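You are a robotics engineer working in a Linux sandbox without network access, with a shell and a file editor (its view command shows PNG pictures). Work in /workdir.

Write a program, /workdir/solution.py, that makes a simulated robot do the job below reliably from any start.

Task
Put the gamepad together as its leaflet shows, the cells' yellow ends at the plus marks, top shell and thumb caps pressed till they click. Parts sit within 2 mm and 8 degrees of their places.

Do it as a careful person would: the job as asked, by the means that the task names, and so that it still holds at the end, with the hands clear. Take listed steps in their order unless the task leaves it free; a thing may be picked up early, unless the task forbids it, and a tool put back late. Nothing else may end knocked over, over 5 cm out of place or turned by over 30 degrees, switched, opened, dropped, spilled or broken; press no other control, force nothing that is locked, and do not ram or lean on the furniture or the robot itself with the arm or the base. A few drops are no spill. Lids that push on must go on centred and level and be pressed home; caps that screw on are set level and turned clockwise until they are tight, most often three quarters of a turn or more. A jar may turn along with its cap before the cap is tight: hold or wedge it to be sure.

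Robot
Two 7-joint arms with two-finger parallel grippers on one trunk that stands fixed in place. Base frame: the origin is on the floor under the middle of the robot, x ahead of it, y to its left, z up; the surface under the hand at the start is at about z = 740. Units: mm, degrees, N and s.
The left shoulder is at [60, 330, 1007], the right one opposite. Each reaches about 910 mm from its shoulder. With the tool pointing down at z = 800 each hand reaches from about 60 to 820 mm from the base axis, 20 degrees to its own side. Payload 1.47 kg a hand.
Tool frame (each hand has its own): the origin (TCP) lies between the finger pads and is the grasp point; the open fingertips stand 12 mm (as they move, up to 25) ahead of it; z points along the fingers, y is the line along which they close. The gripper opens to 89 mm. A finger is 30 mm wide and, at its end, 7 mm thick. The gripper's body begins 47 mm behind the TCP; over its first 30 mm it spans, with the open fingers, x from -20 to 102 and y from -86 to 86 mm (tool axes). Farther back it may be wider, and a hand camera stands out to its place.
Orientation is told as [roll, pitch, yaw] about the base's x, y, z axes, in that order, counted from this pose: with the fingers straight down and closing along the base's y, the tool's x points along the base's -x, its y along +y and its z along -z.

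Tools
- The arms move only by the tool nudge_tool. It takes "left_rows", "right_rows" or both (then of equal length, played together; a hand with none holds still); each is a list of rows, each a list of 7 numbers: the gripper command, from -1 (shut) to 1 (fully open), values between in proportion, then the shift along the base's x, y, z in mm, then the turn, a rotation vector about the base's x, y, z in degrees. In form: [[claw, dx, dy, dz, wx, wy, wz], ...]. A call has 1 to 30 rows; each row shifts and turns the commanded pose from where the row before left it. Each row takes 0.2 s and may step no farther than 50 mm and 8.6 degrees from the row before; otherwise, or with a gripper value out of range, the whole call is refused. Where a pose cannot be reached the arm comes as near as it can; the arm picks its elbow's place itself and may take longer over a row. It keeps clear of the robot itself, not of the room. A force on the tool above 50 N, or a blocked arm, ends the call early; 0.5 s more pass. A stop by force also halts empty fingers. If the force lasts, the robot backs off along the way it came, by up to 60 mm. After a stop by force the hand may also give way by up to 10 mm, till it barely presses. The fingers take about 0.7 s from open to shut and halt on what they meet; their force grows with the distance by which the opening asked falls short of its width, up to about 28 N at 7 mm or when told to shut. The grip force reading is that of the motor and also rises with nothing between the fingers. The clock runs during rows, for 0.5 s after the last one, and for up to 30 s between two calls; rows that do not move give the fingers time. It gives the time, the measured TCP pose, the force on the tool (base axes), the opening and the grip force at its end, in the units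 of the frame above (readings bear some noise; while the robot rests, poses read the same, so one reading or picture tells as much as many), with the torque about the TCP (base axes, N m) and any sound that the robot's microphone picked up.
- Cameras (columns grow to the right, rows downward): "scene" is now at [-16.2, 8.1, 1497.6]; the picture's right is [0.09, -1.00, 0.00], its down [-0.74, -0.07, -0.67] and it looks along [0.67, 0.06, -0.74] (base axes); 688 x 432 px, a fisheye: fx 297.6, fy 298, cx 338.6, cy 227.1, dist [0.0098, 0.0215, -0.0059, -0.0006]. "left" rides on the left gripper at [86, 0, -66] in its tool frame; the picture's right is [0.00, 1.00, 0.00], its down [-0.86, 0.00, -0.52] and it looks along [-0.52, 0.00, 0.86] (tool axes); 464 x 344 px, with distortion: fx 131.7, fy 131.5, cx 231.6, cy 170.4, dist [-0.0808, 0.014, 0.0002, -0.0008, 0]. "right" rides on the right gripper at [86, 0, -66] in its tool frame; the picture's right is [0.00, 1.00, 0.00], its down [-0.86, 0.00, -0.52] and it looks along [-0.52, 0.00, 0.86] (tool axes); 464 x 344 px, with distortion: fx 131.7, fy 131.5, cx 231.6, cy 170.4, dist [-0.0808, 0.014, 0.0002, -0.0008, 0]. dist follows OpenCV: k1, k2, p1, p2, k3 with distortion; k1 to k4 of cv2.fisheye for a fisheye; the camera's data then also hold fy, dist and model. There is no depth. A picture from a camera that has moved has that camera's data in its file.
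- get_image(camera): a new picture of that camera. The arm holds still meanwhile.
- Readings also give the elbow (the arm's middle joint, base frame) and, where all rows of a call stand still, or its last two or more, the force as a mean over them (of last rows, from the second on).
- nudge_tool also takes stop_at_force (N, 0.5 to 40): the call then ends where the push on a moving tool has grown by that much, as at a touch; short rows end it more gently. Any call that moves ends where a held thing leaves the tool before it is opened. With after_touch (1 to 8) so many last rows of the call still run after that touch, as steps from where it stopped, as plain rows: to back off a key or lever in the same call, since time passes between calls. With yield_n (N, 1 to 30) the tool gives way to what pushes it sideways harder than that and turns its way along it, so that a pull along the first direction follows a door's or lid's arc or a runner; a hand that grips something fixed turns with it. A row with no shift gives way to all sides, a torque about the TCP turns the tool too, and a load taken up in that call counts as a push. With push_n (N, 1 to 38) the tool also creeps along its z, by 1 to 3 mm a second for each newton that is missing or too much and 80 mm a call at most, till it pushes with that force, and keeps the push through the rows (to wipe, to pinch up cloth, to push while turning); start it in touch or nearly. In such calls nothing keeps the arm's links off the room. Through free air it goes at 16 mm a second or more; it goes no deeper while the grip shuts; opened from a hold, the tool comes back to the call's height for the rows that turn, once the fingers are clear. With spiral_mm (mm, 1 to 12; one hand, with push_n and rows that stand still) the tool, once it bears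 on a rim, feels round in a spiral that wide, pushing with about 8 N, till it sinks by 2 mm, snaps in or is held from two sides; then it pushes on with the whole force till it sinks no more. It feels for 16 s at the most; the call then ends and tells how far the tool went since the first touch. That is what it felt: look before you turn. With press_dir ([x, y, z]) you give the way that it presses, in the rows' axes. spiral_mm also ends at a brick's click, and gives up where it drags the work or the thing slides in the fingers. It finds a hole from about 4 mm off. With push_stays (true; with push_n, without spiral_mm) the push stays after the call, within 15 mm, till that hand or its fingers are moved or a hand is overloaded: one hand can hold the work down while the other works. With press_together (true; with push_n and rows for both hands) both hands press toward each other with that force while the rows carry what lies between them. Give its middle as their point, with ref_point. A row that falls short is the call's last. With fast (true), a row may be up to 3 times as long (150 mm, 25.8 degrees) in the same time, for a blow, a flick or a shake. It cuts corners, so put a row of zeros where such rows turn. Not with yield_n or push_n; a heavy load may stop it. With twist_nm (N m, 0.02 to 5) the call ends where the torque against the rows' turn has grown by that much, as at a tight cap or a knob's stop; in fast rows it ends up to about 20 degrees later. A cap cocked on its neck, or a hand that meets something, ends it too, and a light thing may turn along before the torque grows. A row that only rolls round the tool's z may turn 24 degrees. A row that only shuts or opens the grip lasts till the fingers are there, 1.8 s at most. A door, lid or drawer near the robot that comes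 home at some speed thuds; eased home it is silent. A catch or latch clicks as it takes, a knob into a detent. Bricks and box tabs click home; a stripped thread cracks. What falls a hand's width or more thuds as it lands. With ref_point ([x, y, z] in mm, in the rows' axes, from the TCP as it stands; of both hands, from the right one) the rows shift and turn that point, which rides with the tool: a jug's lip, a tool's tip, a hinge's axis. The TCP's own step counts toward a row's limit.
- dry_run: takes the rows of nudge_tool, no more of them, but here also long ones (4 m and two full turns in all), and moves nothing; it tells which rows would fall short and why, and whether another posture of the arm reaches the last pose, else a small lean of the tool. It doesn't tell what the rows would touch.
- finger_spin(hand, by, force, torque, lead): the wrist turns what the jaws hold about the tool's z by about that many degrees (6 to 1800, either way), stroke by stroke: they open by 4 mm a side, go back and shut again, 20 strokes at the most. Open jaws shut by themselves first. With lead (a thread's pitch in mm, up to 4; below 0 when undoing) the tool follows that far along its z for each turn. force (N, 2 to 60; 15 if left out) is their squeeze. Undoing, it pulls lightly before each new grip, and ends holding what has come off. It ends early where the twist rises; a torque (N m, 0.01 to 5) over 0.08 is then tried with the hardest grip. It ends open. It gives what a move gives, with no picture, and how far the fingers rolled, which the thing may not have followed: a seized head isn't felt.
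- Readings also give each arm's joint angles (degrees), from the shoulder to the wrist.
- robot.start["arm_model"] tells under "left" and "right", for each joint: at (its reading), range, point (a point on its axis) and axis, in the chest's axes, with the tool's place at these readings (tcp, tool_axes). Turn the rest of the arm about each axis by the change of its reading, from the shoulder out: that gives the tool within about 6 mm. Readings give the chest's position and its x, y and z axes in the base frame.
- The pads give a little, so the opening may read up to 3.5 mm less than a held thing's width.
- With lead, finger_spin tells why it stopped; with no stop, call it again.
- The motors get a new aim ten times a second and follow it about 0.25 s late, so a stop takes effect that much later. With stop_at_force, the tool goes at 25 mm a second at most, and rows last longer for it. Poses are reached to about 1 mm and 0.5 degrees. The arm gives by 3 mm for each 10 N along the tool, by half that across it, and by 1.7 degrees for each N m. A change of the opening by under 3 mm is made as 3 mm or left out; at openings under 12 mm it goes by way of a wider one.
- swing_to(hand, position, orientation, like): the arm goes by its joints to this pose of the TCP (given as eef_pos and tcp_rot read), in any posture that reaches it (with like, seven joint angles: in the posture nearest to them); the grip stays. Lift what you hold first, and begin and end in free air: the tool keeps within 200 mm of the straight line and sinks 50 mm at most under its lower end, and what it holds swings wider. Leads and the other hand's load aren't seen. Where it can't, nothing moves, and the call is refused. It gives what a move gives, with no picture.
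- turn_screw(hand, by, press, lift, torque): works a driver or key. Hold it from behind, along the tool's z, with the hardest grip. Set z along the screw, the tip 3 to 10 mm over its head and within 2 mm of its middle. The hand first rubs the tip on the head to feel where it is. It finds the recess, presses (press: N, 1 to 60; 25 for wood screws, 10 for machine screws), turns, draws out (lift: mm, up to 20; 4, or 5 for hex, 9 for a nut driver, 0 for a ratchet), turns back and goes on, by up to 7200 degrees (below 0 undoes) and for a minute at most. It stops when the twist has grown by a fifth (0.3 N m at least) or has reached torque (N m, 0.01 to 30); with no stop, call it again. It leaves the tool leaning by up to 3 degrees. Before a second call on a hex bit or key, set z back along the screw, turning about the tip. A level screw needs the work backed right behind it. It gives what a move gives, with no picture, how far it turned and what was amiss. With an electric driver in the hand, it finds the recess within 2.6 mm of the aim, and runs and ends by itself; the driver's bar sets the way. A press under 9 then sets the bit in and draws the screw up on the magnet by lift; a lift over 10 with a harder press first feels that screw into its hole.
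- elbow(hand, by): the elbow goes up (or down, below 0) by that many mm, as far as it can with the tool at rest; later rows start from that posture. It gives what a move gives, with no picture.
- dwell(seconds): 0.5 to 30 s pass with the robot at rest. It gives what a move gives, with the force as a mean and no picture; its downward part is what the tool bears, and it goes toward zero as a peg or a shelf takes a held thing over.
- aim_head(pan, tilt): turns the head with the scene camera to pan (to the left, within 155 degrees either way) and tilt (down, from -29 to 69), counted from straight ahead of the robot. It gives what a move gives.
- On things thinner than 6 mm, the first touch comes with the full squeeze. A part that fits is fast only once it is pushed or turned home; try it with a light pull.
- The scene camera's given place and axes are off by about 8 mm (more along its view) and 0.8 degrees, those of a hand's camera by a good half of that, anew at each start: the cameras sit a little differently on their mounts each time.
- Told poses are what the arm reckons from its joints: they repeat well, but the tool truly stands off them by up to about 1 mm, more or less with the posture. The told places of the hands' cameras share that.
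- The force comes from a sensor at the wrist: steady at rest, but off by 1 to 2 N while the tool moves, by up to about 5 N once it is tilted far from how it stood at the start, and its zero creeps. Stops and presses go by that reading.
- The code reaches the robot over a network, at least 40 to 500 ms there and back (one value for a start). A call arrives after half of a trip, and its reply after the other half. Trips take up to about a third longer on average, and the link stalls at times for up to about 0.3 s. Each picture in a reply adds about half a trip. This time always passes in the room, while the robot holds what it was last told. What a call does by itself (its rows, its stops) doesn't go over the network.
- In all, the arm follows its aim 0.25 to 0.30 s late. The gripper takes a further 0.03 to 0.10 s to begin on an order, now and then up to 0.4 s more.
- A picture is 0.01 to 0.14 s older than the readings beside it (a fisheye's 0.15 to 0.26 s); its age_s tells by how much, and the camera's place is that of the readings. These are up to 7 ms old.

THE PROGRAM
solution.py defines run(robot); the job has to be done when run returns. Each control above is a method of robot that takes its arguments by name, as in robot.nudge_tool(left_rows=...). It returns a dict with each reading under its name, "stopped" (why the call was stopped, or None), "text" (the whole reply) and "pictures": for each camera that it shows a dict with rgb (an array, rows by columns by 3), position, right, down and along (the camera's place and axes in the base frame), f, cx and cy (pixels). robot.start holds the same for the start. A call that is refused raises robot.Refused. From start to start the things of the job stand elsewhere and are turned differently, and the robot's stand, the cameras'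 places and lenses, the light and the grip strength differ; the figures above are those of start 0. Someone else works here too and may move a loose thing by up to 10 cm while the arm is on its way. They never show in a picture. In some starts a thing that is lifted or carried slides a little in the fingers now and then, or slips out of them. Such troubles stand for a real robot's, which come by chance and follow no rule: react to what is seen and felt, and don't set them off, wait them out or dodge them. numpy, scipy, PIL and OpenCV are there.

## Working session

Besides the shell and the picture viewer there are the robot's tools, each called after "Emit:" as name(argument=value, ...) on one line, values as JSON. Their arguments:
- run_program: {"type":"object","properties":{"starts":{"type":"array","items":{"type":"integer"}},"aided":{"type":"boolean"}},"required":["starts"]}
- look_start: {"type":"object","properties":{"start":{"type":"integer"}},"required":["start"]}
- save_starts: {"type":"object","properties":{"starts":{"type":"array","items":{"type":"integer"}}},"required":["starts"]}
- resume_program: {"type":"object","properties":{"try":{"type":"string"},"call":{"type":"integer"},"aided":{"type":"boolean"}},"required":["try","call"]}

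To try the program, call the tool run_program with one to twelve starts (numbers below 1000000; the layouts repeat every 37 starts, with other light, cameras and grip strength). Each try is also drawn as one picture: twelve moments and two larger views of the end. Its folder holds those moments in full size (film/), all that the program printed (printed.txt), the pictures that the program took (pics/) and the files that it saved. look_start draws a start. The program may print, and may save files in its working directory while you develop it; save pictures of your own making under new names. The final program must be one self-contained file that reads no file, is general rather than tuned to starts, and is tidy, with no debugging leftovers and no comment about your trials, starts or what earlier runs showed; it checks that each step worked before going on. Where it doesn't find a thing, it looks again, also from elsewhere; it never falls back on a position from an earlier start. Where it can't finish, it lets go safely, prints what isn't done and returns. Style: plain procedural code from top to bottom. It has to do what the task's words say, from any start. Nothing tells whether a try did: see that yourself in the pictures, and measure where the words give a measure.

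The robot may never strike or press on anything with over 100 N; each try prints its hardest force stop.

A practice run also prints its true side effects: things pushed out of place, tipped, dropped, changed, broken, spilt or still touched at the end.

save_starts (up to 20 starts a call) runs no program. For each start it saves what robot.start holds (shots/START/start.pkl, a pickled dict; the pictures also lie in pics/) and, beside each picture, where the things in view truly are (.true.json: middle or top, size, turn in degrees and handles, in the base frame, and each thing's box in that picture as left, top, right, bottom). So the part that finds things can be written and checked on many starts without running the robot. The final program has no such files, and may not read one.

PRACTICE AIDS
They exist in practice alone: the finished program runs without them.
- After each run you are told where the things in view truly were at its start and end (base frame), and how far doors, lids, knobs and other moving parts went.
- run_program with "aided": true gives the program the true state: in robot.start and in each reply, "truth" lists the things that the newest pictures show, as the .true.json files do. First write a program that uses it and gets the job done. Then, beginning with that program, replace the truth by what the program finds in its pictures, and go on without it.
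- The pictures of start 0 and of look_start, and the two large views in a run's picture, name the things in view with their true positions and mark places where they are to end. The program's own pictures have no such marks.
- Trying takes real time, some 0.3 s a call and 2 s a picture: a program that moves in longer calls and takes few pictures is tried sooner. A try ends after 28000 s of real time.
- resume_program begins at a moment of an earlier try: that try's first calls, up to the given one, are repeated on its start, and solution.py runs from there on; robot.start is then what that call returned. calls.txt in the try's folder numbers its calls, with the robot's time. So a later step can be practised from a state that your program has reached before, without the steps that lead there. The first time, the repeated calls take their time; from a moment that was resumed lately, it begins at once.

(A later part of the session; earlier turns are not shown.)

```bash
cd /workdir; cat src/70_job.py
```

```text
# ---------------------------------------------------------------- taking and placing a part

def hold_pose(part, jaws, slide=0.0, roll=0.0, pitch=0.0):
    """The hand's pose in the part's frame. A leaning hand has one fingertip higher than the other."""
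    tips = tip_corners(part["width"])
    hold = (frame(np.add(part["hold"], (slide, 0, 0)), jaws)
            @ frame((-part["back"], 0, 0), turn=(roll, pitch + part["pitch"], 0))
            @ frame((0, 0, tip_drop(part["width"]))))
    lower, higher = np.sort(carry(hold, tips)[:, 2].reshape(-1, 2).min(0))
    return shifted(hold, z=part["hold"][2] - higher + min(higher - lower, part["give"]))


def plan_grasp(hand, part, seat):
    """The least leaning hold that the arm reaches, where the part lies and at its seat."""
    lying, spins = level(part["pose"]), range(0, 360, part["period"] or 360)
    turns = sorted(((spin, jaws) for spin in spins for jaws in part["jaws"]), key=lambda turn: sum(
        twist(hand, pose @ hold_pose(part, turn[1])) ** 2 for pose in (lying @ frame(yaw=turn[0]), seat)))
    leans = sorted(((slide, roll, pitch) for slide in part["slides"] for roll in range(-14, 15)
                    for pitch in range(-24, 25, 4)), key=lambda lean: np.abs(lean) @ (0.1, 1, 0.3))
    for lean in leans:
        for spin, jaws in turns[:2]:
            hold = hold_pose(part, jaws, *lean)
            grasp = lying @ frame(yaw=spin) @ hold
            short = max(TABLE - 0.5 - tips_height(grasp, part), 0)
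            if (short <= part["give"] * (lean[1] == 0) and reachable(hand, grasp)
                    and reachable(hand, shifted(seat @ hold, z=20))):
                part["pose"] = part["pose"] @ frame(yaw=spin)
                return shifted(hold, z=short)
    return None


def holding(rig, hand, part):
    return abs(opening(rig, hand) - part["width"]) < 4 + part["width"] / 20


def tips_height(pose, part):
    return carry(pose, tip_corners(part["width"]))[:, 2].min()


def hover(rig, hand, part, grasp):
    """Open the fingers for the part and bring them just over it."""
    take_turn(rig, hand)
    set_claw(rig, hand, part["width"] * 1.1 + 9)
    travel(rig, hand, shifted(grasp, z=part["pose"][2, 3] + part["height"] + 10 - tips_height(grasp, part)))


def lift(rig, hand, part, hold):
    """Come down round the part, grip it and raise it. Tells whether it is held."""
    grasp, top = level(part["pose"]) @ hold, part["pose"][2, 3] + part["height"]
    move(rig, hand, shifted(grasp, z=top + 4 - tips_height(grasp, part)), step=6, stop_at_force=5)
    if move(rig, hand, grasp, step=4, stop_at_force=5) and tips_height(hand_pose(rig, hand), part) > top - 3:
        return False
    grip(rig, hand, 0)
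    if not holding(rig, hand, part):
        return False
    part["pose"], part["hand"] = inv(hand_pose(rig, hand)) @ part["pose"], hand
    part["pose"][1, 3] = inv(hold)[1, 3]
    part["pivot"] = inv(part["pose"]) @ frame((0, 0, 3 - tip_drop(part["width"])))
    move(rig, hand, shifted(grasp, z=12), step=6)
    return True


def pick(rig, part, view, seat, seen_twice):
    """Look whether the part is still there as the hand comes down, and lift it. Tells whether it is held."""
    hand, others = view["hand"], scenery(rig, part)
    if not part["period"]:
        part["pose"] = frame(part["pose"][:3, 3], yaw_of(seat))
    hold = plan_grasp(hand, part, seat)
    if hold is None:
        return False
    hover(rig, hand, part, level(part["pose"]) @ hold)
    views, before = [view, look(rig, hand)], part["pose"]
    clear = judge(views, part, (3, 3, 0, 0, 0, 8), others) > 1
    there = clear if part["large"] else likeness(views[-1], part, others) > 0.52
    if not there:
        part["pose"] = before
    if part["kind"] == "motor":
        part["pose"] = frame(part["pose"][:3, 3], weight_yaw(view, part) or yaw_of(part["pose"]))
    return (there or seen_twice) and lift(rig, hand, part, hold)


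def carry_over(rig, hand, part, pose, height):
    """Bring the held part to this height over this pose. Tells whether it is still held."""
    if holding(rig, hand, part):
        hanging = -min(carry(part["pose"], part["mesh"]["points"])[:, 2].min(), -26)
        travel(rig, hand, shifted(pose @ inv(part["pose"]), z=height), hanging + 3, 22)
    return holding(rig, hand, part)


def release(rig, hand, part):
    """Open the fingers a little and draw them out upward."""
    if part["hand"]:
        part["pose"], part["hand"] = hand_pose(rig, hand) @ part["pose"], None
        part["pivot"] = frame((0, 0, part["height"] / 2))
    grip(rig, hand, opening(rig, hand) + 5)
    move(rig, hand, shifted(rig.aim[hand], z=28), step=10)


def put_down(rig, hand, part, pose):
    """Set the held part down by touch. Tells whether it was held all the way."""
    brought = carry_over(rig, hand, part, pose, 10)
    if brought:
        move(rig, hand, shifted(rig.aim[hand], z=-20), step=1.2, stop_at_force=3)
    release(rig, hand, part)
    return brought


def next_offset(missed, play, doubt):
    """The likeliest place of the seat, given the offsets at which the part didn't go in."""
    spots = np.mgrid[-6:6:49j, -6:6:49j].reshape(2, -1).T * play
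    chance = np.exp(-(spots ** 2).sum(1) / (5 * doubt * play ** 2))
    for miss in missed:
        chance *= 1 - 0.9 * np.exp(-((spots - miss) ** 2).sum(1) / play ** 2)
    return spots[chance.argmax()]


def measure_hold(rig, views, part):
    """See how the part sits in the fingers: mostly as it was gripped, but it may have slid a long way."""
    gripped, others, spin = part["pose"], scenery(rig, part), 6 if part["kind"] == "motor" else 0.7
    clear = judge(views, part, (1.5, 0.6, 3, 4, 5, spin), others) > 0.7
    if not clear or norm((part["pose"] - gripped)[:3] @ (0, 0, part["height"] / 2, 1)) < 2.8:
        part["pose"] = gripped
        fit(views, [(part, (0.4, 0.3, 0.7, 1, 1.5, spin * bool(part["period"])))], others)


def insert(rig, hand, part, host, place):
    """Lower the part into its seat. Where it bears on a rim instead, lift it and try a little aside."""
    missed = []
    for doubt in (1, 3):
        if not carry_over(rig, hand, part, host["pose"] @ place, part["entry"] + 8):
            return False
        views = [look(rig, hand)]
        follow(rig, views, rig.built.get("top shell", host), [part])
        measure_hold(rig, views, part)
        target = host["pose"] @ place @ inv(part["pose"])
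        target = shifted(target, *part["beyond"] * level(target)[:2, 0])
        tips = tips_height(inv(host["pose"]) @ target, part)
        above, lowest = part["entry"], max(part["lowest"] - tips, -1.5) if part["lowest"] else -1.5
        for _ in range(round(7 / part["play"])):
            aside = shifted(target, *next_offset([miss - target[:2, 3] for miss in missed], part["play"], doubt))
            start = max(above, lowest) + 2.5
            move(rig, hand, rise(rig, hand, target[2, 3] + start), shifted(aside, z=start), step=4)
            move(rig, hand, shifted(aside, z=lowest), step=0.7 + above / 25, stop_at_force=3)
            above = hand_pose(rig, hand)[2, 3] - target[2, 3]
            note("   TOUCH", np.round(hand_pose(rig, hand)[:2, 3] - target[:2, 3], 1), round(above, 1), round(lowest, 1))
            if not holding(rig, hand, part):
                return False
            if above < max(part["proud"], lowest + 1):
                return True
            missed.append(hand_pose(rig, hand)[:2, 3])
    return False


def upright_hand(rig, point):
    """The working hand, unless only the other one reaches this point with its fingers straight down."""
    hand = rig.working if stretch(rig.working, frame(point)) < FULL_STRETCH - 5 else nearer_hand(point)
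    take_turn(rig, hand)
    return hand


def turn_in_seat(rig, part, by):
    """Grip a round part in its seat and turn it."""
    middle = carry(part["pose"], part["hold"]) + (0, 0, 3.3 + tip_drop(part["width"]))
    hand = upright_hand(rig, middle)
    grasp = frame(middle, 90 * SIDE[hand])
    set_claw(rig, hand, part["width"] + 6)
    travel(rig, hand, shifted(grasp, z=16))
    if not move(rig, hand, grasp, step=3, stop_at_force=5):
        grip(rig, hand, 0)
        move(rig, hand, rig.aim[hand] @ frame(yaw=by))
    release(rig, hand, part)


def yaw_in_seat(rig, part, seat):
    """Look at the part from above, and from aside if need be. Gives how far it is turned, or None if it isn't there."""
    hand, yaw = rig.working, lean_and_yaw(rig.aim[rig.working])[1]
    for back in (10, -25, 45):
        part["pose"] = seat.copy()
        travel(rig, hand, viewpoint(rig, hand, seat[:3, 3], yaw, 125 + part["radius"] / 3, back))
        view = look(rig, hand)
        seen = judge([view], part, (2, 2, 0, 0, 0, 5), scenery(rig, part)) > (1 if part["large"] else 0.5)
        if seen and distance(part, seat[:3, 3]) < 4.5:
            found = weight_yaw(view, part) if part["kind"] == "motor" else yaw_of(part["pose"])
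            if found is not None:
                return wrap(found - yaw_of(seat))
    return None


def inspect(rig, part, seat):
    """Tells whether the part lies at its seat. A motor that has turned in its round seat is trued up."""
    for tolerance in (3.5, 3.5, 3.5, 6):
        error = yaw_in_seat(rig, part, seat)
        if error is None or part["kind"] != "motor":
            return error is not None and abs(error) < 8
        note("   NOTE yaw", round(error, 1))
        if abs(error) < tolerance:
            return True
        turn_in_seat(rig, part, -error)
    return False


def press_home(rig, part, seat):
    """Feel with the shut fingertips whether the part is down, and press it down if it isn't.

    The arm yields outward under load, so each push leans inward. Strokes to the sides free a caught edge.
    """
    point = carry(seat, (*part["hold"][:2], part["height"] + tip_drop(0)))
    hand = upright_hand(rig, point)
    spot, force = frame(point, 90 * SIDE[hand]), part["snap"] or 5
    set_claw(rig, hand, 0)
    travel(rig, hand, shifted(spot, z=8))
    if not move(rig, hand, shifted(spot, z=-4), step=0.9, stop_at_force=3):
        return False
    outward = np.radians(bearing(hand, spot[:3, 3]))
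    for turn in (None, 180, 90, 270, 0):
        note("   PROBE", round(hand_pose(rig, hand)[2, 3] - spot[2, 3], 1))
        if rig.clicked if part["snap"] else hand_pose(rig, hand)[2, 3] - spot[2, 3] < 1.4:
            return True
        lean = -0.13 * force * np.array([np.cos(outward), np.sin(outward)])
        stroke = np.zeros(2) if turn is None else (1.2 + force / 10) * np.array(
            [np.cos(outward + np.radians(turn)), np.sin(outward + np.radians(turn))])
        push(rig, hand, force, [lean / 5] * 5 + [stroke / 4] * 4 + [-stroke / 4] * 2)
        force = min(1.2 * force, 1.45 * (part["snap"] or 5))
        move(rig, hand, shifted(spot, z=hand_pose(rig, hand)[2, 3] - spot[2, 3] + 3), step=2)
        move(rig, hand, shifted(spot, z=-4), step=0.9, stop_at_force=3)
    return rig.clicked and bool(part["snap"])


def measure_stick(rig, stick):
    """See through the top shell's hole where the stick stands in its socket."""
    hand, middle = rig.working, carry(stick["pose"], (0, 0, stick["height"]))
    views = [look_down(rig, hand, middle, 100, back) for back in (0, 25)]
    follow(rig, views, rig.built["top shell"])
    fit(views, [(stick, (0.7, 0.7, 0, 0, 0, 0))], scenery(rig, stick), scales=(1,))


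# ---------------------------------------------------------------- parts that have gone astray

MAP = 180


def lies_ready(part):
    """Tells whether the part stands upright on the table or on its usual rest. If so, its pose is set to that."""
    points, middle = part["mesh"]["points"], carry(part["pose"], (0, 0, part["height"] / 2))
    rest = min((TABLE, part["level"]), key=lambda z: abs(z + part["height"] / 2 - middle[2]))
    pose = frame((*middle[:2], rest), lean_and_yaw(part["pose"])[1])
    if part["quarters"] or np.abs(carry(pose, points) - carry(part["pose"], points))[:, 2].max() > 3:
        return False
    part["pose"] = pose
    return True


def hand_points(widest, width):
    """Points under the hand, from between its fingertips, as it comes down round a thing and shuts to this width."""
    rows = [(x, y, 0) for x in np.linspace(-15, 15, 13) for y in np.arange(widest * 0.55 + 12, width / 2, -2.2)]
    rows += [(x, widest * 0.55 + y, 10) for x in np.linspace(-9, 9, 8) for y in (14, 16.5, 19)]
    rows += [(-102, 30, 65), (-20, 86, 65), (20, 86, 65)]
    return np.array([(x, side * y, z) for x, y, z in rows for side in (-1, 1)])


def clearance(maps, middle, points):
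    """How far these points are above what lies round the middle, and how much unknown clutter is under them."""
    columns, rows = np.clip(np.round(points - middle).astype(int), -MAP, MAP).T[:2] + MAP
    return (points[:, 2] - maps[0][rows, columns]).min(), np.percentile(maps[1][rows, columns], 98)


def pinch(points, tips, above=0.5):
    """How pads with their tips at this pose meet these points: middle, width, depth and how far askew."""
    x, y, z = carry(inv(tips), points).T
    between = (abs(x) < 13) & (abs(y) < 85) & (z > above)
    if between.sum() < 2 or np.ptp(y[between]) < 4:
        return 0.0, 0.0, 0.0, np.inf
    spots, y = np.c_[x, z][between], y[between]
    sides = spots[y < y.min() + 0.8], spots[y > y.max() - 0.8]
    low, high = np.maximum(*(side.min(0) for side in sides)), np.minimum(*(side.max(0) for side in sides))
    askew = np.maximum(low - high, 0).sum() / np.ptp(y) + abs(low[0] + high[0]) / 250
    return (y.min() + y.max()) / 2, np.ptp(y), high[1], askew


def surroundings(rig, part, view):
    """Two maps round the part, in 1 mm cells: how low the hand may go, and where the picture shows something."""
    image, _, points = from_above(view, carry(part["pose"], (0, 0, part["height"] / 2)), MAP, 1.0)
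    known = heights([*rig.built.values(), *view["others"]], points)
    own = cv2.dilate(heights([part], points), np.ones((5, 5))) > TABLE
    edges = cv2.morphologyEx(tints(image), cv2.MORPH_GRADIENT, np.ones((3, 3))).sum(2)
    return known + np.where(known > TABLE, 0.8, -0.8), np.minimum(edges, 0.5) * ~own


def plan_fetch(rig, part, view, home, tried):
    """The surest pinch on a stray part that is clear of what lies round it and unlike those tried.

    Gives the hand's pose, the part's width there and the width that the open fingers have to pass, or None.
    """
    hand, middle, options = view["hand"], carry(part["pose"], (0, 0, part["height"] / 2)), []
    points, maps = carry(part["pose"], part["mesh"]["points"]), surroundings(rig, part, view)
    leans = [(0, 0, 0), (0, 15, 0), (0, 30, 0)] + [(roll, 0, 0) for roll in (-11, -6, 6, 11) if part["large"]]
    depths = (-7, -3.5) if part["hold"][2] < 0 else (-0.8, 4, 8)
    for base, spot, depth, yaw, lean, back in product(
            (level(part["pose"]), part["pose"]), (part["hold"][:2], *part["spares"]), depths,
            range(0, 360, 15), leans, (0, -6, 6, -11, 11)):
        tips = base @ frame((*spot, depth), yaw) @ frame((back, 0, 0), turn=lean)
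        aside, widest, _, askew = pinch(points, tips, -99)
        tips = tips @ frame((0, aside, 0))
        tips = shifted(tips, z=max(-clearance(maps, middle, carry(tips, hand_points(widest, widest)))[0], 0))
        aside, width, deep, leaning = pinch(points, tips)
        tips, widest = tips @ frame((0, aside, 0)), widest + 2 * abs(aside)
        faults = max(9 - deep, 0) + 25 * max(askew, leaning)
        if widest > 74 or faults > 22:
            continue
        room, clutter = clearance(maps, middle, carry(tips, hand_points(widest, width)))
        if room > -2:
            grasp = tips @ frame((0, 0, tip_drop(width)))
            repeats = sum((grasp[:3, 1] @ old[:3, 1]) ** 4 for old in tried if norm((grasp - old)[:3, 3]) < 15)
            awkward = 0.15 * abs(tips[2, 3] - middle[2] + part["height"] / 2) + (norm(spot) + width + norm(lean)) / 30
            options.append((faults + awkward + 8 * clutter + 5 * repeats, grasp, width, widest))
    for _, grasp, *widths in sorted(options, key=lambda option: option[0]):
        if all(reachable(hand, pose) for pose in (grasp, shifted(grasp, z=15), home @ inv(part["pose"]) @ grasp)):
            return grasp, *widths
    return None


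def tip_up(rig, part, spot):
    """Turn a part on the table back by quarters: grip it with the hand leant far over, and set it down."""
    hand, size = "right", np.ptp(part["mesh"]["points"], axis=0)
    part["width"] = size[1]
    take_turn(rig, hand)
    for _ in range(part["quarters"]):
        grasp = spot @ frame((-3, 0, 1), turn=(0, 62, 0)) @ frame((-15, 0, tip_drop(size[1])))
        turned = spot @ frame((0, 0, size[0] / 2), turn=(0, -84, 0)) @ frame((0, 0, -size[2] / 2)) @ inv(spot) @ grasp
        set_claw(rig, hand, size[1] + 14)
        travel(rig, hand, shifted(grasp, z=size[2] + 8))
        move(rig, hand, grasp, step=3, stop_at_force=4)
        if grip(rig, hand, 0) > 3:
            move(rig, hand, shifted(grasp, z=16), shifted(turned, z=16), step=10)
            move(rig, hand, shifted(turned, z=-4), step=1.2, stop_at_force=3)
        release(rig, hand, part)
        size = size[::-1]
    swing_aside(rig, hand)


def lay_out(rig, part, view, home, tried):
    """Fetch a stray part and stand it upright at this clear place. Gives the point at which to look for it."""
    hand, lying = view["hand"], part["pose"][:3, 3]
    if part["quarters"]:
        home = frame(home[:3, 3], -90)
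    plan = plan_fetch(rig, part, view, home, tried)
    if plan is None:
        return lying
    grasp, width, widest = plan
    note("   NOTE fetch", P(grasp), round(width), round(widest))
    tried.append(grasp)
    take_turn(rig, hand)
    set_claw(rig, hand, widest * 1.1 + 9)
    travel(rig, hand, within_reach(hand, grasp @ frame((0, 0, part["height"] + 14))))
    move(rig, hand, grasp, step=3, stop_at_force=4)
    part["width"] = grip(rig, hand, 0)
    if abs(part["width"] - width) > 3 + width / 4:
        release(rig, hand, part)
        return lying
    part["pose"], part["hand"] = inv(hand_pose(rig, hand)) @ part["pose"], hand
    move(rig, hand, shifted(rig.aim[hand], z=15), step=6)
    if not put_down(rig, hand, part, home):
        return (*part["pose"][:2, 3], TABLE)
    if part["quarters"]:
        tip_up(rig, part, home)
    return home[:3, 3]


# ---------------------------------------------------------------- the job

ATTEMPTS = 12


def put_in(rig, kind, host, place):
    """Fetch a part of this kind and seat it, anew if need be. Gives the part, or None."""
    near, astray, failed, tried, rig.clicked = None, False, False, [], False
    home = frame(rig.spare, yaw_of(host["pose"] @ place))
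    for _ in range(ATTEMPTS):
        if host["kind"] == "stick module":
            measure_stick(rig, host)
        part, view = locate(rig, kind, near, astray)
        if part is None and astray:
            break
        if part is None:
            astray = True
            continue
        unmoved = near is not None and distance(part, near) < 4
        hand, near = view["hand"], part["pose"][:3, 3]
        if astray and (failed and unmoved or not lies_ready(part)):
            near, failed = lay_out(rig, part, view, home, tried), False
            note("   NOTE laid", part["quarters"], np.round(near))
        elif not pick(rig, part, view, host["pose"] @ place, unmoved):
            note("   SEATED False")
            release(rig, hand, part)
            astray, failed = astray or failed, True
        elif not insert(rig, hand, part, host, place) and holding(rig, hand, part):
            note("   SEATED True False")
            near = home[:3, 3] if put_down(rig, hand, part, home) else (*part["pose"][:2, 3], TABLE)
            astray, failed = True, False
        else:
            release(rig, hand, part)
            near, seat = (*part["pose"][:2, 3], TABLE), host["pose"] @ place
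            if rig.clicked or inspect(rig, part, seat):
                if press_home(rig, part, seat):
                    move(rig, rig.working, shifted(rig.aim[rig.working], z=15), step=8)
                    return dict(part, pose=seat)
                near = lay_out(rig, part, look_down(rig, hand, seat[:3, 3], 150, 12), home, tried)
            note("   NOTE rejected")
            astray, failed = True, False
    return None


def let_go(rig):
    """Set down whatever the working hand holds, right where it is."""
    hand = rig.working
    if rig.claw[hand] == -1 and opening(rig, hand) > 3:
        rig.aim[hand] = hand_pose(rig, hand)
        move(rig, hand, shifted(rig.aim[hand], z=TABLE - rig.aim[hand][2, 3]), step=2, stop_at_force=3)
        grip(rig, hand, opening(rig, hand) + 5)


def new_rig(robot):
    """All that the program knows: the last reading, each hand's aim, claw and camera, and what is built."""
    rig = SimpleNamespace(robot=robot, reading=robot.start, aim={}, claw=dict.fromkeys(SIDE, 1.0), camera={},
                          zero=dict.fromkeys(SIDE, 0.0), working="right", survey=[], spare=None, built={},
                          clicked=False, knocks=0)
    for hand in SIDE:
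        picture = robot.start["pictures"][hand]
        rig.aim[hand] = hand_pose(rig, hand)
        rig.camera[hand] = new_camera(picture, inv(rig.aim[hand]) @ camera_pose(picture))
    return rig


def assemble(rig):
    views = set_up(rig)
    for name, kind, host, place in STEPS if views else ():
        yaw = plus_end(views, rig.built[host], place) if kind == "cell" else 0
        part = put_in(rig, kind, rig.built[host], frame(place, yaw))
        if part is None:
            break
        rig.built[name] = part


def run(robot):
    rig = new_rig(robot)
    try:
        assemble(rig)
    except (RuntimeError, robot.Refused) as trouble:
        print(f"Stopped: {trouble}")
        let_go(rig)
    park(rig, rig.working)
    missing = [name for name, *_ in STEPS if name not in rig.built]
    print("Not put in: " + ", ".join(missing) if missing else "The gamepad is together.")
```

```bash
cd /workdir; cat src/10_geom.py src/40_motion.py
```

```text
"""Puts the gamepad together.

The hand cameras find each part by matching a drawn model of it to the picture. The part is lowered
into its seat by touch, looked at, and felt or pressed home with the shut fingertips.
"""
from itertools import product
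from types import SimpleNamespace

import cv2
import numpy as np
from scipy.spatial.transform import Rotation


# ---------------------------------------------------------------- poses

def frame(at=(0, 0, 0), yaw=0.0, turn=(0, 0, 0)):
    """A 4 x 4 pose: turned by yaw about z, then by a rotation vector, then shifted."""
    pose = np.eye(4)
    pose[:3, :3] = (Rotation.from_rotvec(turn, degrees=True)
                    * Rotation.from_euler("z", yaw, degrees=True)).as_matrix()
    pose[:3, 3] = at
    return pose


def carry(pose, points):
    return np.asarray(points, float) @ pose[:3, :3].T + pose[:3, 3]


def inv(pose):
    return np.linalg.inv(pose)


def turn_of(pose):
    return Rotation.from_matrix(pose[:3, :3]).as_rotvec(degrees=True)


def yaw_of(pose):
    return np.degrees(np.arctan2(pose[1, 0], pose[0, 0]))


def tilt_of(pose):
    return np.degrees(np.arccos(np.clip(pose[2, 2], -1, 1)))


def wrap(angle, period=360.0):
    return (angle + period / 2) % period - period / 2


def norm(vector):
    return float(np.linalg.norm(vector))


def distance(thing, point):
    return norm(thing["pose"][:2, 3] - point[:2])


def apart(one, other):
    return distance(one, other["pose"][:3, 3])


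# ---------------------------------------------------------------- shapes
# A face is (loops, colour); its first loop runs anticlockwise seen from outside.

def circle(x, y, radius, start=0.0, end=360.0):
    steps = max(3, round(abs(end - start) / 360 * np.clip(2.2 * radius + 6, 10, 32)))
    angles = np.radians(np.linspace(start, end, steps + 1))[:-1 if end - start == 360 else None]
    return np.c_[x + radius * np.cos(angles), y + radius * np.sin(angles)]


def oblong(x, y, half_x, half_y, cut=0.0):
    """A rectangle, with its far right corner cut off if asked."""
    corner = [(half_x, half_y - cut), (half_x - cut, half_y)] if cut else [(half_x, half_y)]
    return np.array([(-half_x, -half_y), (half_x, -half_y), *corner, (-half_x, half_y)]) + (x, y)


def grown(outline, by):
    edges = np.roll(outline, -1, 0) - outline
    after = edges[:, ::-1] * (1, -1) / np.linalg.norm(edges, axis=1, keepdims=True)
    before = np.roll(after, 1, 0)
    return outline + by * (before + after) / (1 + (before * after).sum(1, keepdims=True))


def raised(outline, z):
    return np.c_[outline, np.full(len(outline), z)]


def flat(outline, z, colour, holes=()):
    return [([raised(loop, z) for loop in (outline, *holes)], colour)]


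def swept(outline, profile, colour):
    """Walls that follow an outline; the profile lists (growth, z), up the outside first."""
    faces = []
    for (grow0, z0), (grow1, z1) in zip(profile, profile[1:]):
        low, high = grown(outline, grow0), grown(outline, grow1)
        if z0 == z1:
            faces += flat(low, z0, colour, [high])
            continue
        low, high = raised(low, z0), raised(high, z1)
        faces += [([np.array([low[i - 1], low[i], high[i], high[i - 1]])], colour)
                  for i in range(len(low))]
    return faces


def solid(outline, profile, colour, top=None):
    under = [([raised(grown(outline, profile[0][0]), profile[0][1])[::-1]], colour)]
    lid = flat(grown(outline, profile[-1][0]), profile[-1][1], top or colour)
    return under + swept(outline, profile, colour) + lid


def block(outline, z0, z1, colour, top=None):
    return solid(outline, [(0, z0), (0, z1)], colour, top)


def moved(faces, pose):
    return [([carry(pose, loop) for loop in loops], colour) for loops, colour in faces]


def mesh(faces):
    """Pack faces for drawing. Long edges are split, as the lens bends them."""
    points, spans, normals, count = [], [], [], 0
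    for loops, _ in faces:
        normal = np.cross(loops[0], np.roll(loops[0], -1, 0)).sum(0)
        normals.append(normal / norm(normal))
        spans.append([])
        for loop in loops:
            for a, b in zip(loop, np.roll(loop, -1, 0)):
                pieces = int(norm(b - a) // 9) + 1
                points += [a + (b - a) * i / pieces for i in range(pieces)]
            spans[-1].append((count, len(points)))
            count = len(points)
    return dict(points=np.array(points), spans=spans, normals=np.array(normals),
                first=np.array([span[0][0] for span in spans]),
                colours=np.array([colour for _, colour in faces], np.float32),
                polish=np.array([POLISHED.index(colour) + 1 if colour in POLISHED else 0 for _, colour in faces]))




# ---------------------------------------------------------------- moving the hands
# A hand's pose here has z up when the fingers point down; they close along its y, its camera is at -x.

SIDE = {"left": 1, "right": -1}
ASIDE = {hand: frame((430, 340 * side, 910), 90 * side) for hand, side in SIDE.items()}
FULL_STRETCH = 646.0


def order(rig, control, **arguments):
    reply = getattr(rig.robot, control)(**arguments)
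    if "left_eef_pos" in reply:
        rig.reading = reply
    for line in reply["text"].splitlines():
        if line.startswith("heard"):
            rig.clicked = (rig.clicked or "snap" in line or "click" in line) and "pop" not in line
    return reply


def hand_pose(rig, hand):
    pose = frame(np.subtract(rig.reading[hand + "_eef_pos"], (0, 0, rig.zero[hand])))
    pose[:3, :3] = Rotation.from_euler("xyz", rig.reading[hand + "_tcp_rot"], degrees=True).as_matrix()
    return pose


def opening(rig, hand):
    return rig.reading[hand + "_grip_width"]


def tip_drop(width):
    """How far the fingertips stand ahead of the TCP at this opening."""
    return float(np.interp(width, (0, 10, 18, 24, 35, 55, 70, 88.5), (24.4, 25.1, 25.3, 25, 24.5, 22.1, 18.7, 12.4)))


def tip_corners(width):
    return np.array([(x, side * (width / 2 + y), -tip_drop(width))
                     for x in (-14, 14) for y in (0, 7) for side in (-1, 1)])


def from_shoulder(hand, point):
    return np.asarray(point[:3], float) - (60, 330 * SIDE[hand], 1007)


def bearing(hand, point):
    offset = from_shoulder(hand, point)
    return np.degrees(np.arctan2(offset[1], offset[0]))


def stretch(hand, pose):
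    """How far the arm has to stretch, from the shoulder to the wrist, for this pose."""
    wrist = from_shoulder(hand, pose[:3, 3] + 246.7 * pose[:3, 2])
    along = wrist @ pose[:3, 2]
    return np.hypot(along, norm(wrist - along * pose[:3, 2]) - 76)


def lean_and_yaw(pose):
    axis = np.cross((0, 0, 1), pose[:3, 2])
    lean = axis / max(norm(axis), 1e-9) * tilt_of(pose)
    return lean, yaw_of(frame(turn=-lean) @ pose)


def twist(hand, pose):
    """The wrist's turn from its middle. It can't pass 180 degrees, where the camera faces the shoulder."""
    return wrap(lean_and_yaw(pose)[1] - bearing(hand, pose[:3, 3]) - 180)


def reachable(hand, pose):
    return stretch(hand, pose) <= FULL_STRETCH and abs(twist(hand, pose)) <= 155


def within_reach(hand, pose):
    """The pose, leant back about the TCP as far as the arm needs."""
    outward = np.radians(bearing(hand, pose[:3, 3]))
    for lean in range(0, 26):
        leant = frame(turn=lean * np.array([np.sin(outward), -np.cos(outward), 0])) @ pose
        leant[:3, 3] = pose[:3, 3]
        if stretch(hand, leant) <= FULL_STRETCH + 0.5:
            break
    return leant


def shifted(pose, x=0.0, y=0.0, z=0.0):
    return frame((x, y, z)) @ pose


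def send(rig, hand, rows, **options):
    """Play rows of shifts and turns. Gives the robot's reason if it stopped early."""
    rows = [[rig.claw[hand], *map(float, row)] for row in rows]
    for first in range(0, len(rows), 30):
        reply = order(rig, "nudge_tool", **{hand + "_rows": rows[first:first + 30]}, **options)
        if reply["stopped"]:
            rig.knocks += "passed its limit" in reply["stopped"]
            if rig.knocks > 2:
                rig.knocks = 0
                raise RuntimeError("the hands keep running into something")
            return reply["stopped"]
    return None


def move(rig, hand, *goals, step=45.0, **options):
    """Go through these poses in straight lines. Gives the robot's reason if it stopped early."""
    rows, last = [], rig.aim[hand]
    for goal in goals:
        ends = [np.r_[pose[:3, 3], lean_and_yaw(pose)[0], bearing(hand, pose[:3, 3]) + 180 + twist(hand, pose)]
                for pose in (last, goal)]
        change = ends[1] - ends[0]
        count = int(max(norm(change[:3]) / step, norm(change[3:]) / 8)) + 1
        for share in np.arange(1, count + 1) / count:
            now = ends[0] + share * change
            pose = frame(now[:3], now[6], now[3:6])
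            rows.append([*(pose[:3, 3] - last[:3, 3]), *turn_of(pose @ inv(last))])
            last = pose
    stopped = send(rig, hand, rows + [[0] * 6] * (not options), **options)
    # The joints come to rest in small steps round their aim, so one reading only partly corrects it.
    miss = inv(last) @ hand_pose(rig, hand)
    share = 1.0 if stopped or norm(miss[:3, 3]) > 2.5 else 0.25
    rig.aim[hand] = last @ frame(share * miss[:3, 3], turn=share * turn_of(miss))
    return stopped


def rise(rig, hand, height):
    """The hand's aim, raised to at least this height."""
    return within_reach(hand, shifted(rig.aim[hand], z=max(height - rig.aim[hand][2, 3], 0)))


def arrived(rig, hand, pose):
    return norm(hand_pose(rig, hand)[:3, 3] - pose[:3, 3]) < 10


def push(rig, hand, force, shifts):
    """Press along the fingers while the hand makes these level shifts."""
    send(rig, hand, [[*shift, 0, 0, 0, 0] for shift in shifts], push_n=force)
    rig.aim[hand] = shifted(rig.aim[hand], *np.sum(shifts, 0), hand_pose(rig, hand)[2, 3] - rig.aim[hand][2, 3])


def set_claw(rig, hand, width):
    rig.claw[hand] = float(np.clip(width / 44.5 - 1, -1, 1))


def grip(rig, hand, width):
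    set_claw(rig, hand, width)
    send(rig, hand, [[0] * 6])
    return opening(rig, hand)


def swing_aside(rig, hand):
    """Go to the hand's resting place by the joints, ending with the elbow up."""
    pose = ASIDE[hand]
    turn, heading = twist(hand, pose) * SIDE[hand], bearing(hand, pose[:3, 3]) * SIDE[hand]
    move(rig, hand, rise(rig, hand, 880))
    try:
        order(rig, "swing_to", hand=hand, position=pose[:3, 3].tolist(), orientation=[0, 0, yaw_of(pose)],
              like=[float(-heading), 15, 0, 105, 0, 65, float(turn)])
        rig.aim[hand] = hand_pose(rig, hand)
    except rig.robot.Refused:
        move(rig, hand, pose)


def park(rig, hand):
    """Take the hand out of the way. Tells whether it got there."""
    move(rig, hand, rise(rig, hand, 880), ASIDE[hand])
    if not arrived(rig, hand, ASIDE[hand]):
        swing_aside(rig, hand)
    return arrived(rig, hand, ASIDE[hand])


def take_turn(rig, hand):
    """Let this hand work, with the other one out of its way."""
    if rig.working != hand and not park(rig, rig.working):
        raise RuntimeError(f"the {rig.working} hand can't get out of the way")
    rig.working = hand
```

```bash
cd /workdir; cat src/50_sight.py src/60_find.py; cat dev/hooks.py
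```

```text
# ---------------------------------------------------------------- looking with the hand cameras

def camera_pose(picture):
    pose = frame(picture["position"])
    pose[:3, :3] = Rotation.from_matrix(np.c_[picture["right"], picture["down"], picture["along"]]).as_matrix()
    return pose


def look(rig, hand):
    picture = order(rig, "get_image", camera=hand)["pictures"][hand]
    width = opening(rig, hand)
    fingers = [dict(mesh=FINGER, hand=hand, pose=frame(yaw=yaw) @ frame((0, width / 2, -tip_drop(width))))
               for yaw in (0, 180)]
    return dict(hand=hand, image=balanced(picture["rgb"]), tool=hand_pose(rig, hand),
                camera=rig.camera[hand], fingers=fingers, others=[])


def viewpoint(rig, hand, point, yaw, height, back=0.0):
    """The hand's pose that puts its camera this high over the point and this far back from it."""
    pose = frame(point, yaw) @ frame((-back, 0, height) - rig.camera[hand]["mount"][:3, 3])
    return within_reach(hand, shifted(pose, z=max(skyline(rig) + 32 - pose[2, 3], 0)))


def skyline(rig):
    """The height of the tallest thing that the hands pass over."""
    return max([TRAY + 25] + [thing["pose"][2, 3] + thing["height"] for thing in rig.built.values()])


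def travel(rig, hand, goal, hanging=26.0, step=45.0):
    """Go up, across and down, with whatever hangs under the TCP clear of the things."""
    safe = skyline(rig) + hanging + 6
    way = within_reach(hand, shifted(goal, z=max(safe - goal[2, 3], 0))), goal
    stopped = move(rig, hand, rise(rig, hand, safe), *way, step=step)
    if not stopped and not arrived(rig, hand, goal) and reachable(hand, goal):
        swing_aside(rig, hand)
        move(rig, hand, *way, step=step)


def scenery(rig, subject):
    """The parts already in place that may show near the subject."""
    return [thing for thing in rig.built.values()
            if thing is not subject and (subject["hand"] or apart(thing, subject) < 130)]


def level(pose):
    return frame(pose[:3, 3], lean_and_yaw(pose)[1])


def follow(rig, views, host, held=()):
    """Measure anew where a part of the assembly is; the rest of it goes along."""
    before = host["pose"] = level(host["pose"])
    fit(views, [(host, (1.5, 1.5, 0.1, 0.12, 0.12, 1))], [*scenery(rig, host), *held])
    change = level(shifted(host["pose"], z=before[2, 3] - host["pose"][2, 3])) @ inv(before)
    host["pose"] = before
    for thing in rig.built.values():
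        thing["pose"] = change @ thing["pose"]


def calibrate(rig, hand):
    """Find where the camera truly sits, from views of the lower shell and a touch on its fixture.

    Gives the views, or None if they don't agree.
    """
    lower, fixture = rig.built["lower shell"], rig.built["fixture"]
    views = []
    take_turn(rig, hand)
    set_claw(rig, hand, 89)
    for yaw, back in ((-90, 15), (180, 70), (180, 5), (90, 75), (90, 15)):
        travel(rig, hand, viewpoint(rig, hand, lower["pose"][:3, 3], yaw * SIDE[hand], 135, back))
        views.append(look(rig, hand))
    loose = (20, 20, 0, 0.3, 0.3, 10)
    mount = rig.camera[hand]["mount"]
    if np.mean(fit(views, [(lower, loose), (fixture, loose)], scales=(4, 2), mount=(6, 6, 8, 1, 1, 1))) < 0.5:
        rig.camera[hand]["mount"] = mount
        return None
    spot = frame(carry(fixture["pose"], (0, -42, tip_drop(0))), 90 * SIDE[hand])
    set_claw(rig, hand, 0)
    travel(rig, hand, shifted(spot, z=6))
    if move(rig, hand, shifted(spot, z=-10), step=1.2, stop_at_force=3):
        push(rig, hand, 3, np.zeros((6, 2)))
        error = hand_pose(rig, hand)[2, 3] - spot[2, 3]
        rig.zero[hand] += error
        rig.aim[hand] = hand_pose(rig, hand)
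        for view in views:
            view["tool"] = shifted(view["tool"], z=-error)
    move(rig, hand, shifted(spot, z=45))
    loose = (2, 2, 0, 0.3, 0.3, 2)
    fit(views, [(lower, loose), (fixture, loose)], mount=(3, 3, 3, 1, 1, 1))
    for thing in (lower, fixture):
        thing["pose"] = level(thing["pose"])
    return views


# ---------------------------------------------------------------- finding the parts

SURVEY = [(640, side * y, TABLE) for side in (-1, 1) for y in (220, 90, -40)]
BENCH = [(x, side * y) for side in (1, -1) for x in (500, 700) for y in (310, 180, 50)]
SURE = 1.3


def nearer_hand(point):
    return "left" if point[1] > 0 else "right"


def look_down(rig, hand, point, height, back):
    take_turn(rig, hand)
    set_claw(rig, hand, 89)
    travel(rig, hand, viewpoint(rig, hand, point, 90 * SIDE[hand], height, back))
    return look(rig, hand)


def may_lie_at(rig, kind, points):
    """Loose parts lie round the fixture, and not where one of their kind is built in."""
    allowed = np.ones(points.shape[:-1], bool)
    for thing in rig.built.values():
        across, along, _ = np.moveaxis(carry(inv(thing["pose"]), points), -1, 0)
        if thing["kind"] == "fixture":
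            allowed &= (abs(across) < 345) & (along > -220) & (along < 280)
        if thing["kind"] == kind:
            allowed &= np.hypot(across, along) > thing["radius"] + 4
    return allowed


def search(rig, views, model, level):
    """The things in these pictures that may be like the model. They lie at this level or on what is built."""
    found = [(score, dict(model, pose=pose), view) for view in views for score, pose in
             candidates(view, model, level, lambda points: may_lie_at(rig, model["kind"], points))]
    scales, lift = ((4, 2, 1), 5) if model["large"] else ((2, 1), 0)
    things = []
    for _, thing, view in sorted(found, key=lambda one: -one[0])[:6 + 2 * len(views)]:
        others, eye = scenery(rig, thing), (view["tool"] @ view["camera"]["mount"])[:3, 3]
        under = carry(thing["pose"], raised(circle(0, 0, model["radius"] / 2), 0))
        ground = max(level, np.percentile(heights(others, under), 30))
        thing["pose"][:3, 3] += (eye - thing["pose"][:3, 3]) * (ground - level) / (eye[2] - level)
        alike = judge([view], thing, (6, 6, lift, 0, 0, 12), others, scales) > 0.6
        if alike and may_lie_at(rig, model["kind"], thing["pose"][:3, 3]):
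            thing["pose"][2, 3] = ground
            things.append(thing)
    return things


def best_first(things):
    return sorted(things, key=lambda thing: -thing["score"])


def mistaken(rig, view, part):
    """Find the other loose parts in the view. Tells whether this part is in truth a piece of one of them."""
    loose = {kind for name, kind, *_ in STEPS if name not in rig.built}
    others = [thing for kind in loose for thing in search(rig, [view], new_thing(kind), KINDS[kind]["level"])]
    view["others"] = [thing for thing in others if trust(thing) > 1 and apart(thing, part) > 12]
    rivals = [thing for thing in others if thing["kind"] != part["kind"] and thing["score"] > part["score"]
              and not thing["large"]]
    covers, point = [thing for thing in view["others"] if thing["large"]], part["pose"][:3, 3]
    return not part["large"] and (heights(rivals, point) > TABLE or heights(covers, point) > point[2] + 7)


def confirm(rig, view, guesses):
    """Tell a stray part's height and slant with a second view. Gives the guess that fits best, or None."""
    eye = (view["tool"] @ view["camera"]["mount"])[:3, 3]
    views = [view, look_down(rig, view["hand"], eye - (55, 0, 0), 0, 0)]
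    for thing in guesses:
        judge(views, thing, (5, 5, 6, 12, 12, 8), scenery(rig, thing), (4, 2, 1) if thing["large"] else (2, 1))
    best = best_first(guesses)[0]
    return best if trust(best) > 1 and not mistaken(rig, view, best) else None


def sweeps(near):
    """Leads for a wide search: round this point, then over the whole bench, its own side first."""
    around = [(SURE, (near[0] + x, near[1] + y, TABLE), False) for x, y in np.multiply(((0, 0), *CROSS), 110)]
    return around + [(1.1 + 0.01 * (y * near[1] > 0), (x, y, TABLE), False) for x, y in BENCH]


def leads_to(things):
    return [(trust(thing), thing["pose"][:3, 3], True) for thing in best_first(things)]


def locate(rig, kind, near=None, astray=False):
    """Find a loose thing, near this point or where the survey shows it. A stray one may lie anywhere, any way up.

    Leads, each (promise, point, whether to look closely), are followed best first till a match is sure.
    A strong lead gets a second look from elsewhere, in case of glare.
    Gives the thing and a view from above it, or (None, None).
    """
    model, checked, best, enough = new_thing(kind), [], (None, None), 0 if astray else 1
    ways = [(model, TABLE if astray else model["level"])]
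    leads = leads_to(search(rig, rig.survey, *ways[0])) if near is None else [(np.inf, near, True)]
    if astray:
        ways += [(model, PLATE + RIM)] if model["large"] else [(way, TABLE) for way in tumbled(kind)]
        leads += sweeps(leads[0][1] if leads else (620, 0))
    while leads and enough < min(SURE, max(lead[0] for lead in leads)) and len(checked) < 20:
        promise, spot, close = leads.pop(np.argmax([lead[0] for lead in leads]))
        visits = sum(close and norm(np.subtract(spot, old)[:2]) < 15 for old in checked)
        if visits > (promise > SURE):
            continue
        view = look_down(rig, nearer_hand(spot), spot, (120 if close else 180) + 0.7 * model["radius"],
                         12 + model["radius"] / 3 - 35 * visits)
        things = best_first(thing for way in ways for thing in search(rig, [view], *way))
        under = [thing for thing in things if close and distance(thing, spot) < 25]
        leads += leads_to(thing for thing in things if not close or distance(thing, spot) >= 25)
        checked += [spot] * close
        match = under and (confirm(rig, view, under[:4]) if astray else under[0])
        if match and trust(match) > max(enough, 1 if astray else SURE):
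            best, enough = (match, view), trust(match) + (spot is near and distance(match, near) < 6)
    return best


def clear_spot(rig):
    """The barest place on the table before the fixture, for parts that have to be set down."""
    x, y, _ = rig.built["fixture"]["pose"][:3, 3]
    view = look_down(rig, rig.working, (x - 150, y, TABLE), 200, 30)
    spots = [(x - 150, y + aside, TABLE) for aside in (0, -50, 50)]
    return min(spots, key=lambda spot: max(tints(from_above(view, spot, 25, 2.0)[0]).std((0, 1)).sum(), 0.1))


def plus_end(views, shell, place):
    """The turn that brings the yellow end of a cell at this place to its gold plus mark."""
    blueness = [np.mean([tints(from_above(view, carry(shell["pose"], (place[0] + end, 37, FLOOR)), 2, 1.0)[0])[..., 1]
                         for view in views]) for end in (18.9, -18.9)]
    return 180 * int(np.argmin(blueness))


def set_up(rig):
    """Survey the bench, find the lower shell and calibrate both hands on it. Gives the views of it."""
    for hand in SIDE:
        swing_aside(rig, hand)
    rig.survey = [look_down(rig, "right" if number < 3 else "left", spot, 215, 0)
                  for number, spot in enumerate(SURVEY)]
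    for widely in (False, True, True):
        rig.built.clear()
        shell, _ = locate(rig, "lower shell", astray=widely)
        if shell is None:
            continue
        shell["pose"] = frame((*shell["pose"][:2, 3], PLATE), yaw_of(shell["pose"]))
        rig.built.update({"lower shell": shell, "fixture": new_thing("fixture", shell["pose"].copy())})
        if calibrate(rig, "right"):
            views = calibrate(rig, "left")
            if views:
                rig.spare = clear_spot(rig)
                return views
    rig.built.clear()
    return None


# ================= dev hooks
import pickle, time as _time
np.set_printoptions(precision=2, suppress=True, linewidth=200)
_N=[0];_T0=_time.time();_LOG=open('log.txt','w');_QUIET=[0]
def note(*a): print(*a,file=_LOG,flush=True)
def P(pose): return f"[{pose[0,3]:.1f} {pose[1,3]:.1f} {pose[2,3]:.1f} | {lean_and_yaw(pose)[0][0]:.1f} {lean_and_yaw(pose)[0][1]:.1f} {lean_and_yaw(pose)[1]:.1f}]"
def _pv(v): return dict(hand=v['hand'],pic=v['n'],tool=v['tool'],mount=v['camera']['mount'].copy(),width=v['width'])
_fit=fit
def fit(views,loose,scenery=(),scales=(2,1),mount=None):
    k=dict(scales=scales,mount=mount)
    if _QUIET[0]: return _fit(views,loose,scenery,**k)
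    b0=[b['pose'].copy() for b,_ in loose]
    pk=lambda b:dict(kind=b.get('kind'),way=b.get('way'),pose=b['pose'].copy(),hand=b['hand'],pivot=b['pivot'].copy())
    rec=dict(views=[_pv(v) for v in views],loose=[(pk(b),s) for b,s in loose],scenery=[pk(b) for b in scenery],k=k)
    a=_fit(views,loose,scenery,**k);_N[0]+=1
    pickle.dump(rec,open(f'fit{_N[0]:03d}.pkl','wb'))
    note(f"   fit{_N[0]:03d} {np.round(a,2)}",*[f"{b.get('kind')}{' held' if b['hand'] else ''} {P(b['pose'])} d{np.r_[(inv(p@b['pivot'])@b['pose']@b['pivot'])[:3,3],turn_of(inv(p@b['pivot'])@b['pose']@b['pivot'])].round(1).tolist()}" for (b,_),p in zip(loose,b0)])
    return a
_judge=judge
def judge(views,thing,*a,**k):
    r=_judge(views,thing,*a,**k)
    if not _QUIET[0]: note(f'      JUDGE {r:.2f}')
    return r
_search=search
def search(rig,views,model,level):
    _QUIET[0]=1;t=best_first(_search(rig,views,model,level));_QUIET[0]=0
    if _RIVAL[0] or (model['quarters'] and not t): return t
    note('   SEARCH',model['kind']+' q%d'%model['quarters']*bool(model['quarters']),[v['n'] for v in views],*([P(t[0]['pose']),len(t),round(t[0]['score']/t[0]['least'],2)] if t else ['none']));return t
_RIVAL=[0];_mistaken=mistaken
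def mistaken(rig,view,part):
    _RIVAL[0]=1;r=_mistaken(rig,view,part);_RIVAL[0]=0
    note('   RIVALS',r,[(t['kind'],*t['pose'][:2,3].round().tolist()) for t in view['others']]);return r
_tumbled=tumbled
def tumbled(name): return [dict(w,way=i) for i,w in enumerate(_tumbled(name))]
_confirm=confirm
def confirm(rig,view,guesses):
    n0=_N[0]+1;r=_confirm(rig,view,guesses);g=best_first(guesses)
    note('   CONFIRM',f'f{n0+[id(x) for x in guesses].index(id(g[0]))}','ok' if r else 'no',f"q{g[0]['quarters']}",*carry(g[0]['pose'],(0,0,g[0]['height']/2)).round().astype(int),f"{lean_and_yaw(g[0]['pose'])[1]:.0f}/{tilt_of(g[0]['pose']):.0f}",*[f"{trust(x):.1f}"+'q%d'%x['quarters']*(x['quarters']!=g[0]['quarters']) for x in g[:3]]);return r
_look=look
def look(rig,hand):
    v=_look(rig,hand);v['n']=_CALLS[0];v['width']=opening(rig,hand);v['truth']=_LAST.get('truth')
    pickle.dump(dict(pic=_LAST['pic'],truth=v['truth'],view=_pv(v)),open(f'pic{_CALLS[0]:03d}.pkl','wb'))
    if _KIND[1]:
        for t in v['truth'] or []:
            s=f"{np.round(t['centre']).astype(int).tolist()} yaw {t['yaw']} tilt {t['tilt']} z {t['foot_top_z']}"
            if t['name']==_NAMES[_KIND[0]] and s not in _SEEN: _SEEN.add(s);note('   TRUE',v['n'],s)
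    return v
_KIND=[None,0];_SEEN=set()
_NAMES={'speaker':'speaker','motor':'rumble motor','cell':'battery cell','board':'gamepad board','stick module':'plug-in stick module','direction pad':'direction pad','menu strip':'menu key strip','button pad':'button pad','top shell':'top shell','thumb cap':'red thumb cap'}
_locate=locate
def locate(rig,kind,near=None,astray=False):
    _KIND[:]=kind,astray
    r=_locate(rig,kind,near,astray);_KIND[1]=0;return r
_order=order;_LAST={};_CALLS=[0]
def order(rig,control,**k):
    r=_order(rig,control,**k);_CALLS[0]+=1
    if control=='get_image':
        _LAST['pic']=r['pictures'][k['camera']];_LAST['truth']=r.get('truth');return r
    h='left' if 'left_rows' in k or k.get('hand')=='left' else 'right'
    opt={a:b for a,b in k.items() if 'rows' not in a};heard=[l for l in r.get('text','').split('\n') if l.startswith('heard')]
    rows=k.get(h+'_rows',[])
    if (opt and control=='nudge_tool') or r.get('stopped') or heard or (len(rows)==1 and not any(rows[0][1:])):
        note(f"  c{_CALLS[0]} {P(hand_pose(rig,h))} F{r[h+'_wrist_force']} w{opening(rig,h)}",opt or '',*heard,(r.get('stopped') or '').replace('the force on the tool changed by as much as was asked; the commanded pose now lies on the row\'s line, as far along as the tool got','touch')[:200])
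    return r
def dump(rig):
    pickle.dump(dict(claw=rig.claw,aim=rig.aim,zero=rig.zero,working=rig.working,spare=rig.spare,survey=[_pv(v) for v in rig.survey],mount={h:c['mount'] for h,c in rig.camera.items()},built={n:(b['kind'],b['pose']) for n,b in rig.built.items()}),open(f'state{_CALLS[0]:03d}.pkl','wb'))
_put_in=put_in
def put_in(rig,kind,host,place):
    name=[n for n,*_ in STEPS if n not in rig.built][0]
    note('STEP',name,'call',_CALLS[0],'t',rig.reading['time_s'],'real',round(_time.time()-_T0));dump(rig)
    r=_put_in(rig,kind,host,place)
    if r is None: note('FAILED',name)
    return r
```

```bash
cd /workdir/dev; export OMP_NUM_THREADS=1 OPENBLAS_NUM_THREADS=1; cat ab.py; ls ../runs | tail -40; python3 ab.py "top shell" 035 032 2>&1 | tail -40
```

```text
# usage: ab.py kinds(comma) runs... : aiming error (true held-minus-seat less the estimate), in the seat's frame
from ev import *
import re
NAMES['lower shell']='lower shell'
def inserts(runs):
    for run in [r for a in runs for r in sorted(glob.glob(f'/workdir/runs/{a}*'))]:
        if not os.path.exists(run+'/log.txt'): continue
        lib._C.clear();pics=sorted(glob.glob(run+'/pic*.pkl'))
        for blk in open(run+'/log.txt').read().split('STEP ')[1:]:
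            name=blk.split(' call')[0];L=[l for l in blk.split('\n') if l.strip().startswith('fit')]
            for i,l in enumerate(L):
                if ' held ' in l and ' held ' not in L[i-1]:
                    yield run,name,f"{run}/{L[i-1].split()[0]}.pkl",pics
                    break
def true_of(pics,n,name,near,span=40):
    for f in sorted(pics,key=lambda f:abs(int(f[-7:-4])-n)):
        if abs(int(f[-7:-4])-n)>span: break
        T=[t for t in load(f)['truth'] or [] if t['name']==name and norm(t['centre'][:2]-near[:2])<6]
        if T: return T[0]
if __name__=='__main__':
  R={}
  for run,name,f,pics in inserts(sys.argv[2:]):
    _,kd,hn,place=[s for s in STEPS if s[0]==name][0]
    if kd not in sys.argv[1].split(',') and sys.argv[1]!='all': continue
    try: V,L,S,k=loadfit(f)
    except Exception as e: continue
    host=L[0][0];part=[s for s in S if s['hand']][0];v=V[0]
    rig=SimpleNamespace(built={i:s for i,s in enumerate([host]+[s for s in S if not s['hand']])})
    tp=true_of(pics,v['n'],NAMES[kd],(v['tool']@part['pose'])[:3,3],0);th=true_of(pics,v['n'],NAMES[host['kind']],host['pose'][:3,3],8)
    if not tp or not th: continue
    for b in rig.built.values():
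        if b['pose'][2,3]>762 and b['kind']!='top shell': b['pose'][2,3]+=float(os.environ.get('DZ',0))
    follow(rig,V,host,[part]);measure_hold(rig,V,part)
    Rm=host['pose'][:3,:3].T;pp=v['tool']@part['pose']
    seat=pp[:3,3];loc=carry(inv(host['pose']),seat)
    eh=Rm@(carry(frame((*th['centre'][:2],host['pose'][2,3]),yaw_of(host['pose'])),loc)-seat)
    ep=Rm@(tp['centre']-carry(pp,(0,0,part['height']/2)))
    R.setdefault(name,[]).append([*eh[:2],*ep,*(ep-eh)[:2],wrap(tp['yaw']-yaw_of(pp)-th['yaw']+yaw_of(host['pose']),part['period'] or 1e-3),tp['tilt']])
  for n,a in R.items():
    a=np.array(a);m,s=a.mean(0),a.std(0)
    print(f'{n:14s} n{len(a):2d} host',m[:2].round(1),s[:2].round(1),'part',m[2:5].round(1),s[2:5].round(1),'AIM',m[5:7].round(2),s[5:7].round(1),'yaw',m[7].round(1),s[7].round(1))
025_start54
025_start62
026_start41
026_start50
026_start54
026_start62
027_start5
027_start50
027_start6
027_start62
028_start11
028_start12
028_start14
028_start62
028_start8
028_start9
029_start11
029_start12
029_start62
029_start8
030_start15
030_start16
030_start18
031_start16
031_start19
031_start20
032_start22
032_start23
032_start24
032_start26
032_start27
032_start28
033_start22
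034_start22
035_start23
035_start28
035_start29
035_start31
035_start32
035_start33
top shell      n11 host [0.1 0.2] [0.6 0.7] part [ 0.8 -0.   0.5] [1.2 0.6 0.9] AIM [ 0.75 -0.25] [0.9 0.8] yaw 0.2 0.5
```

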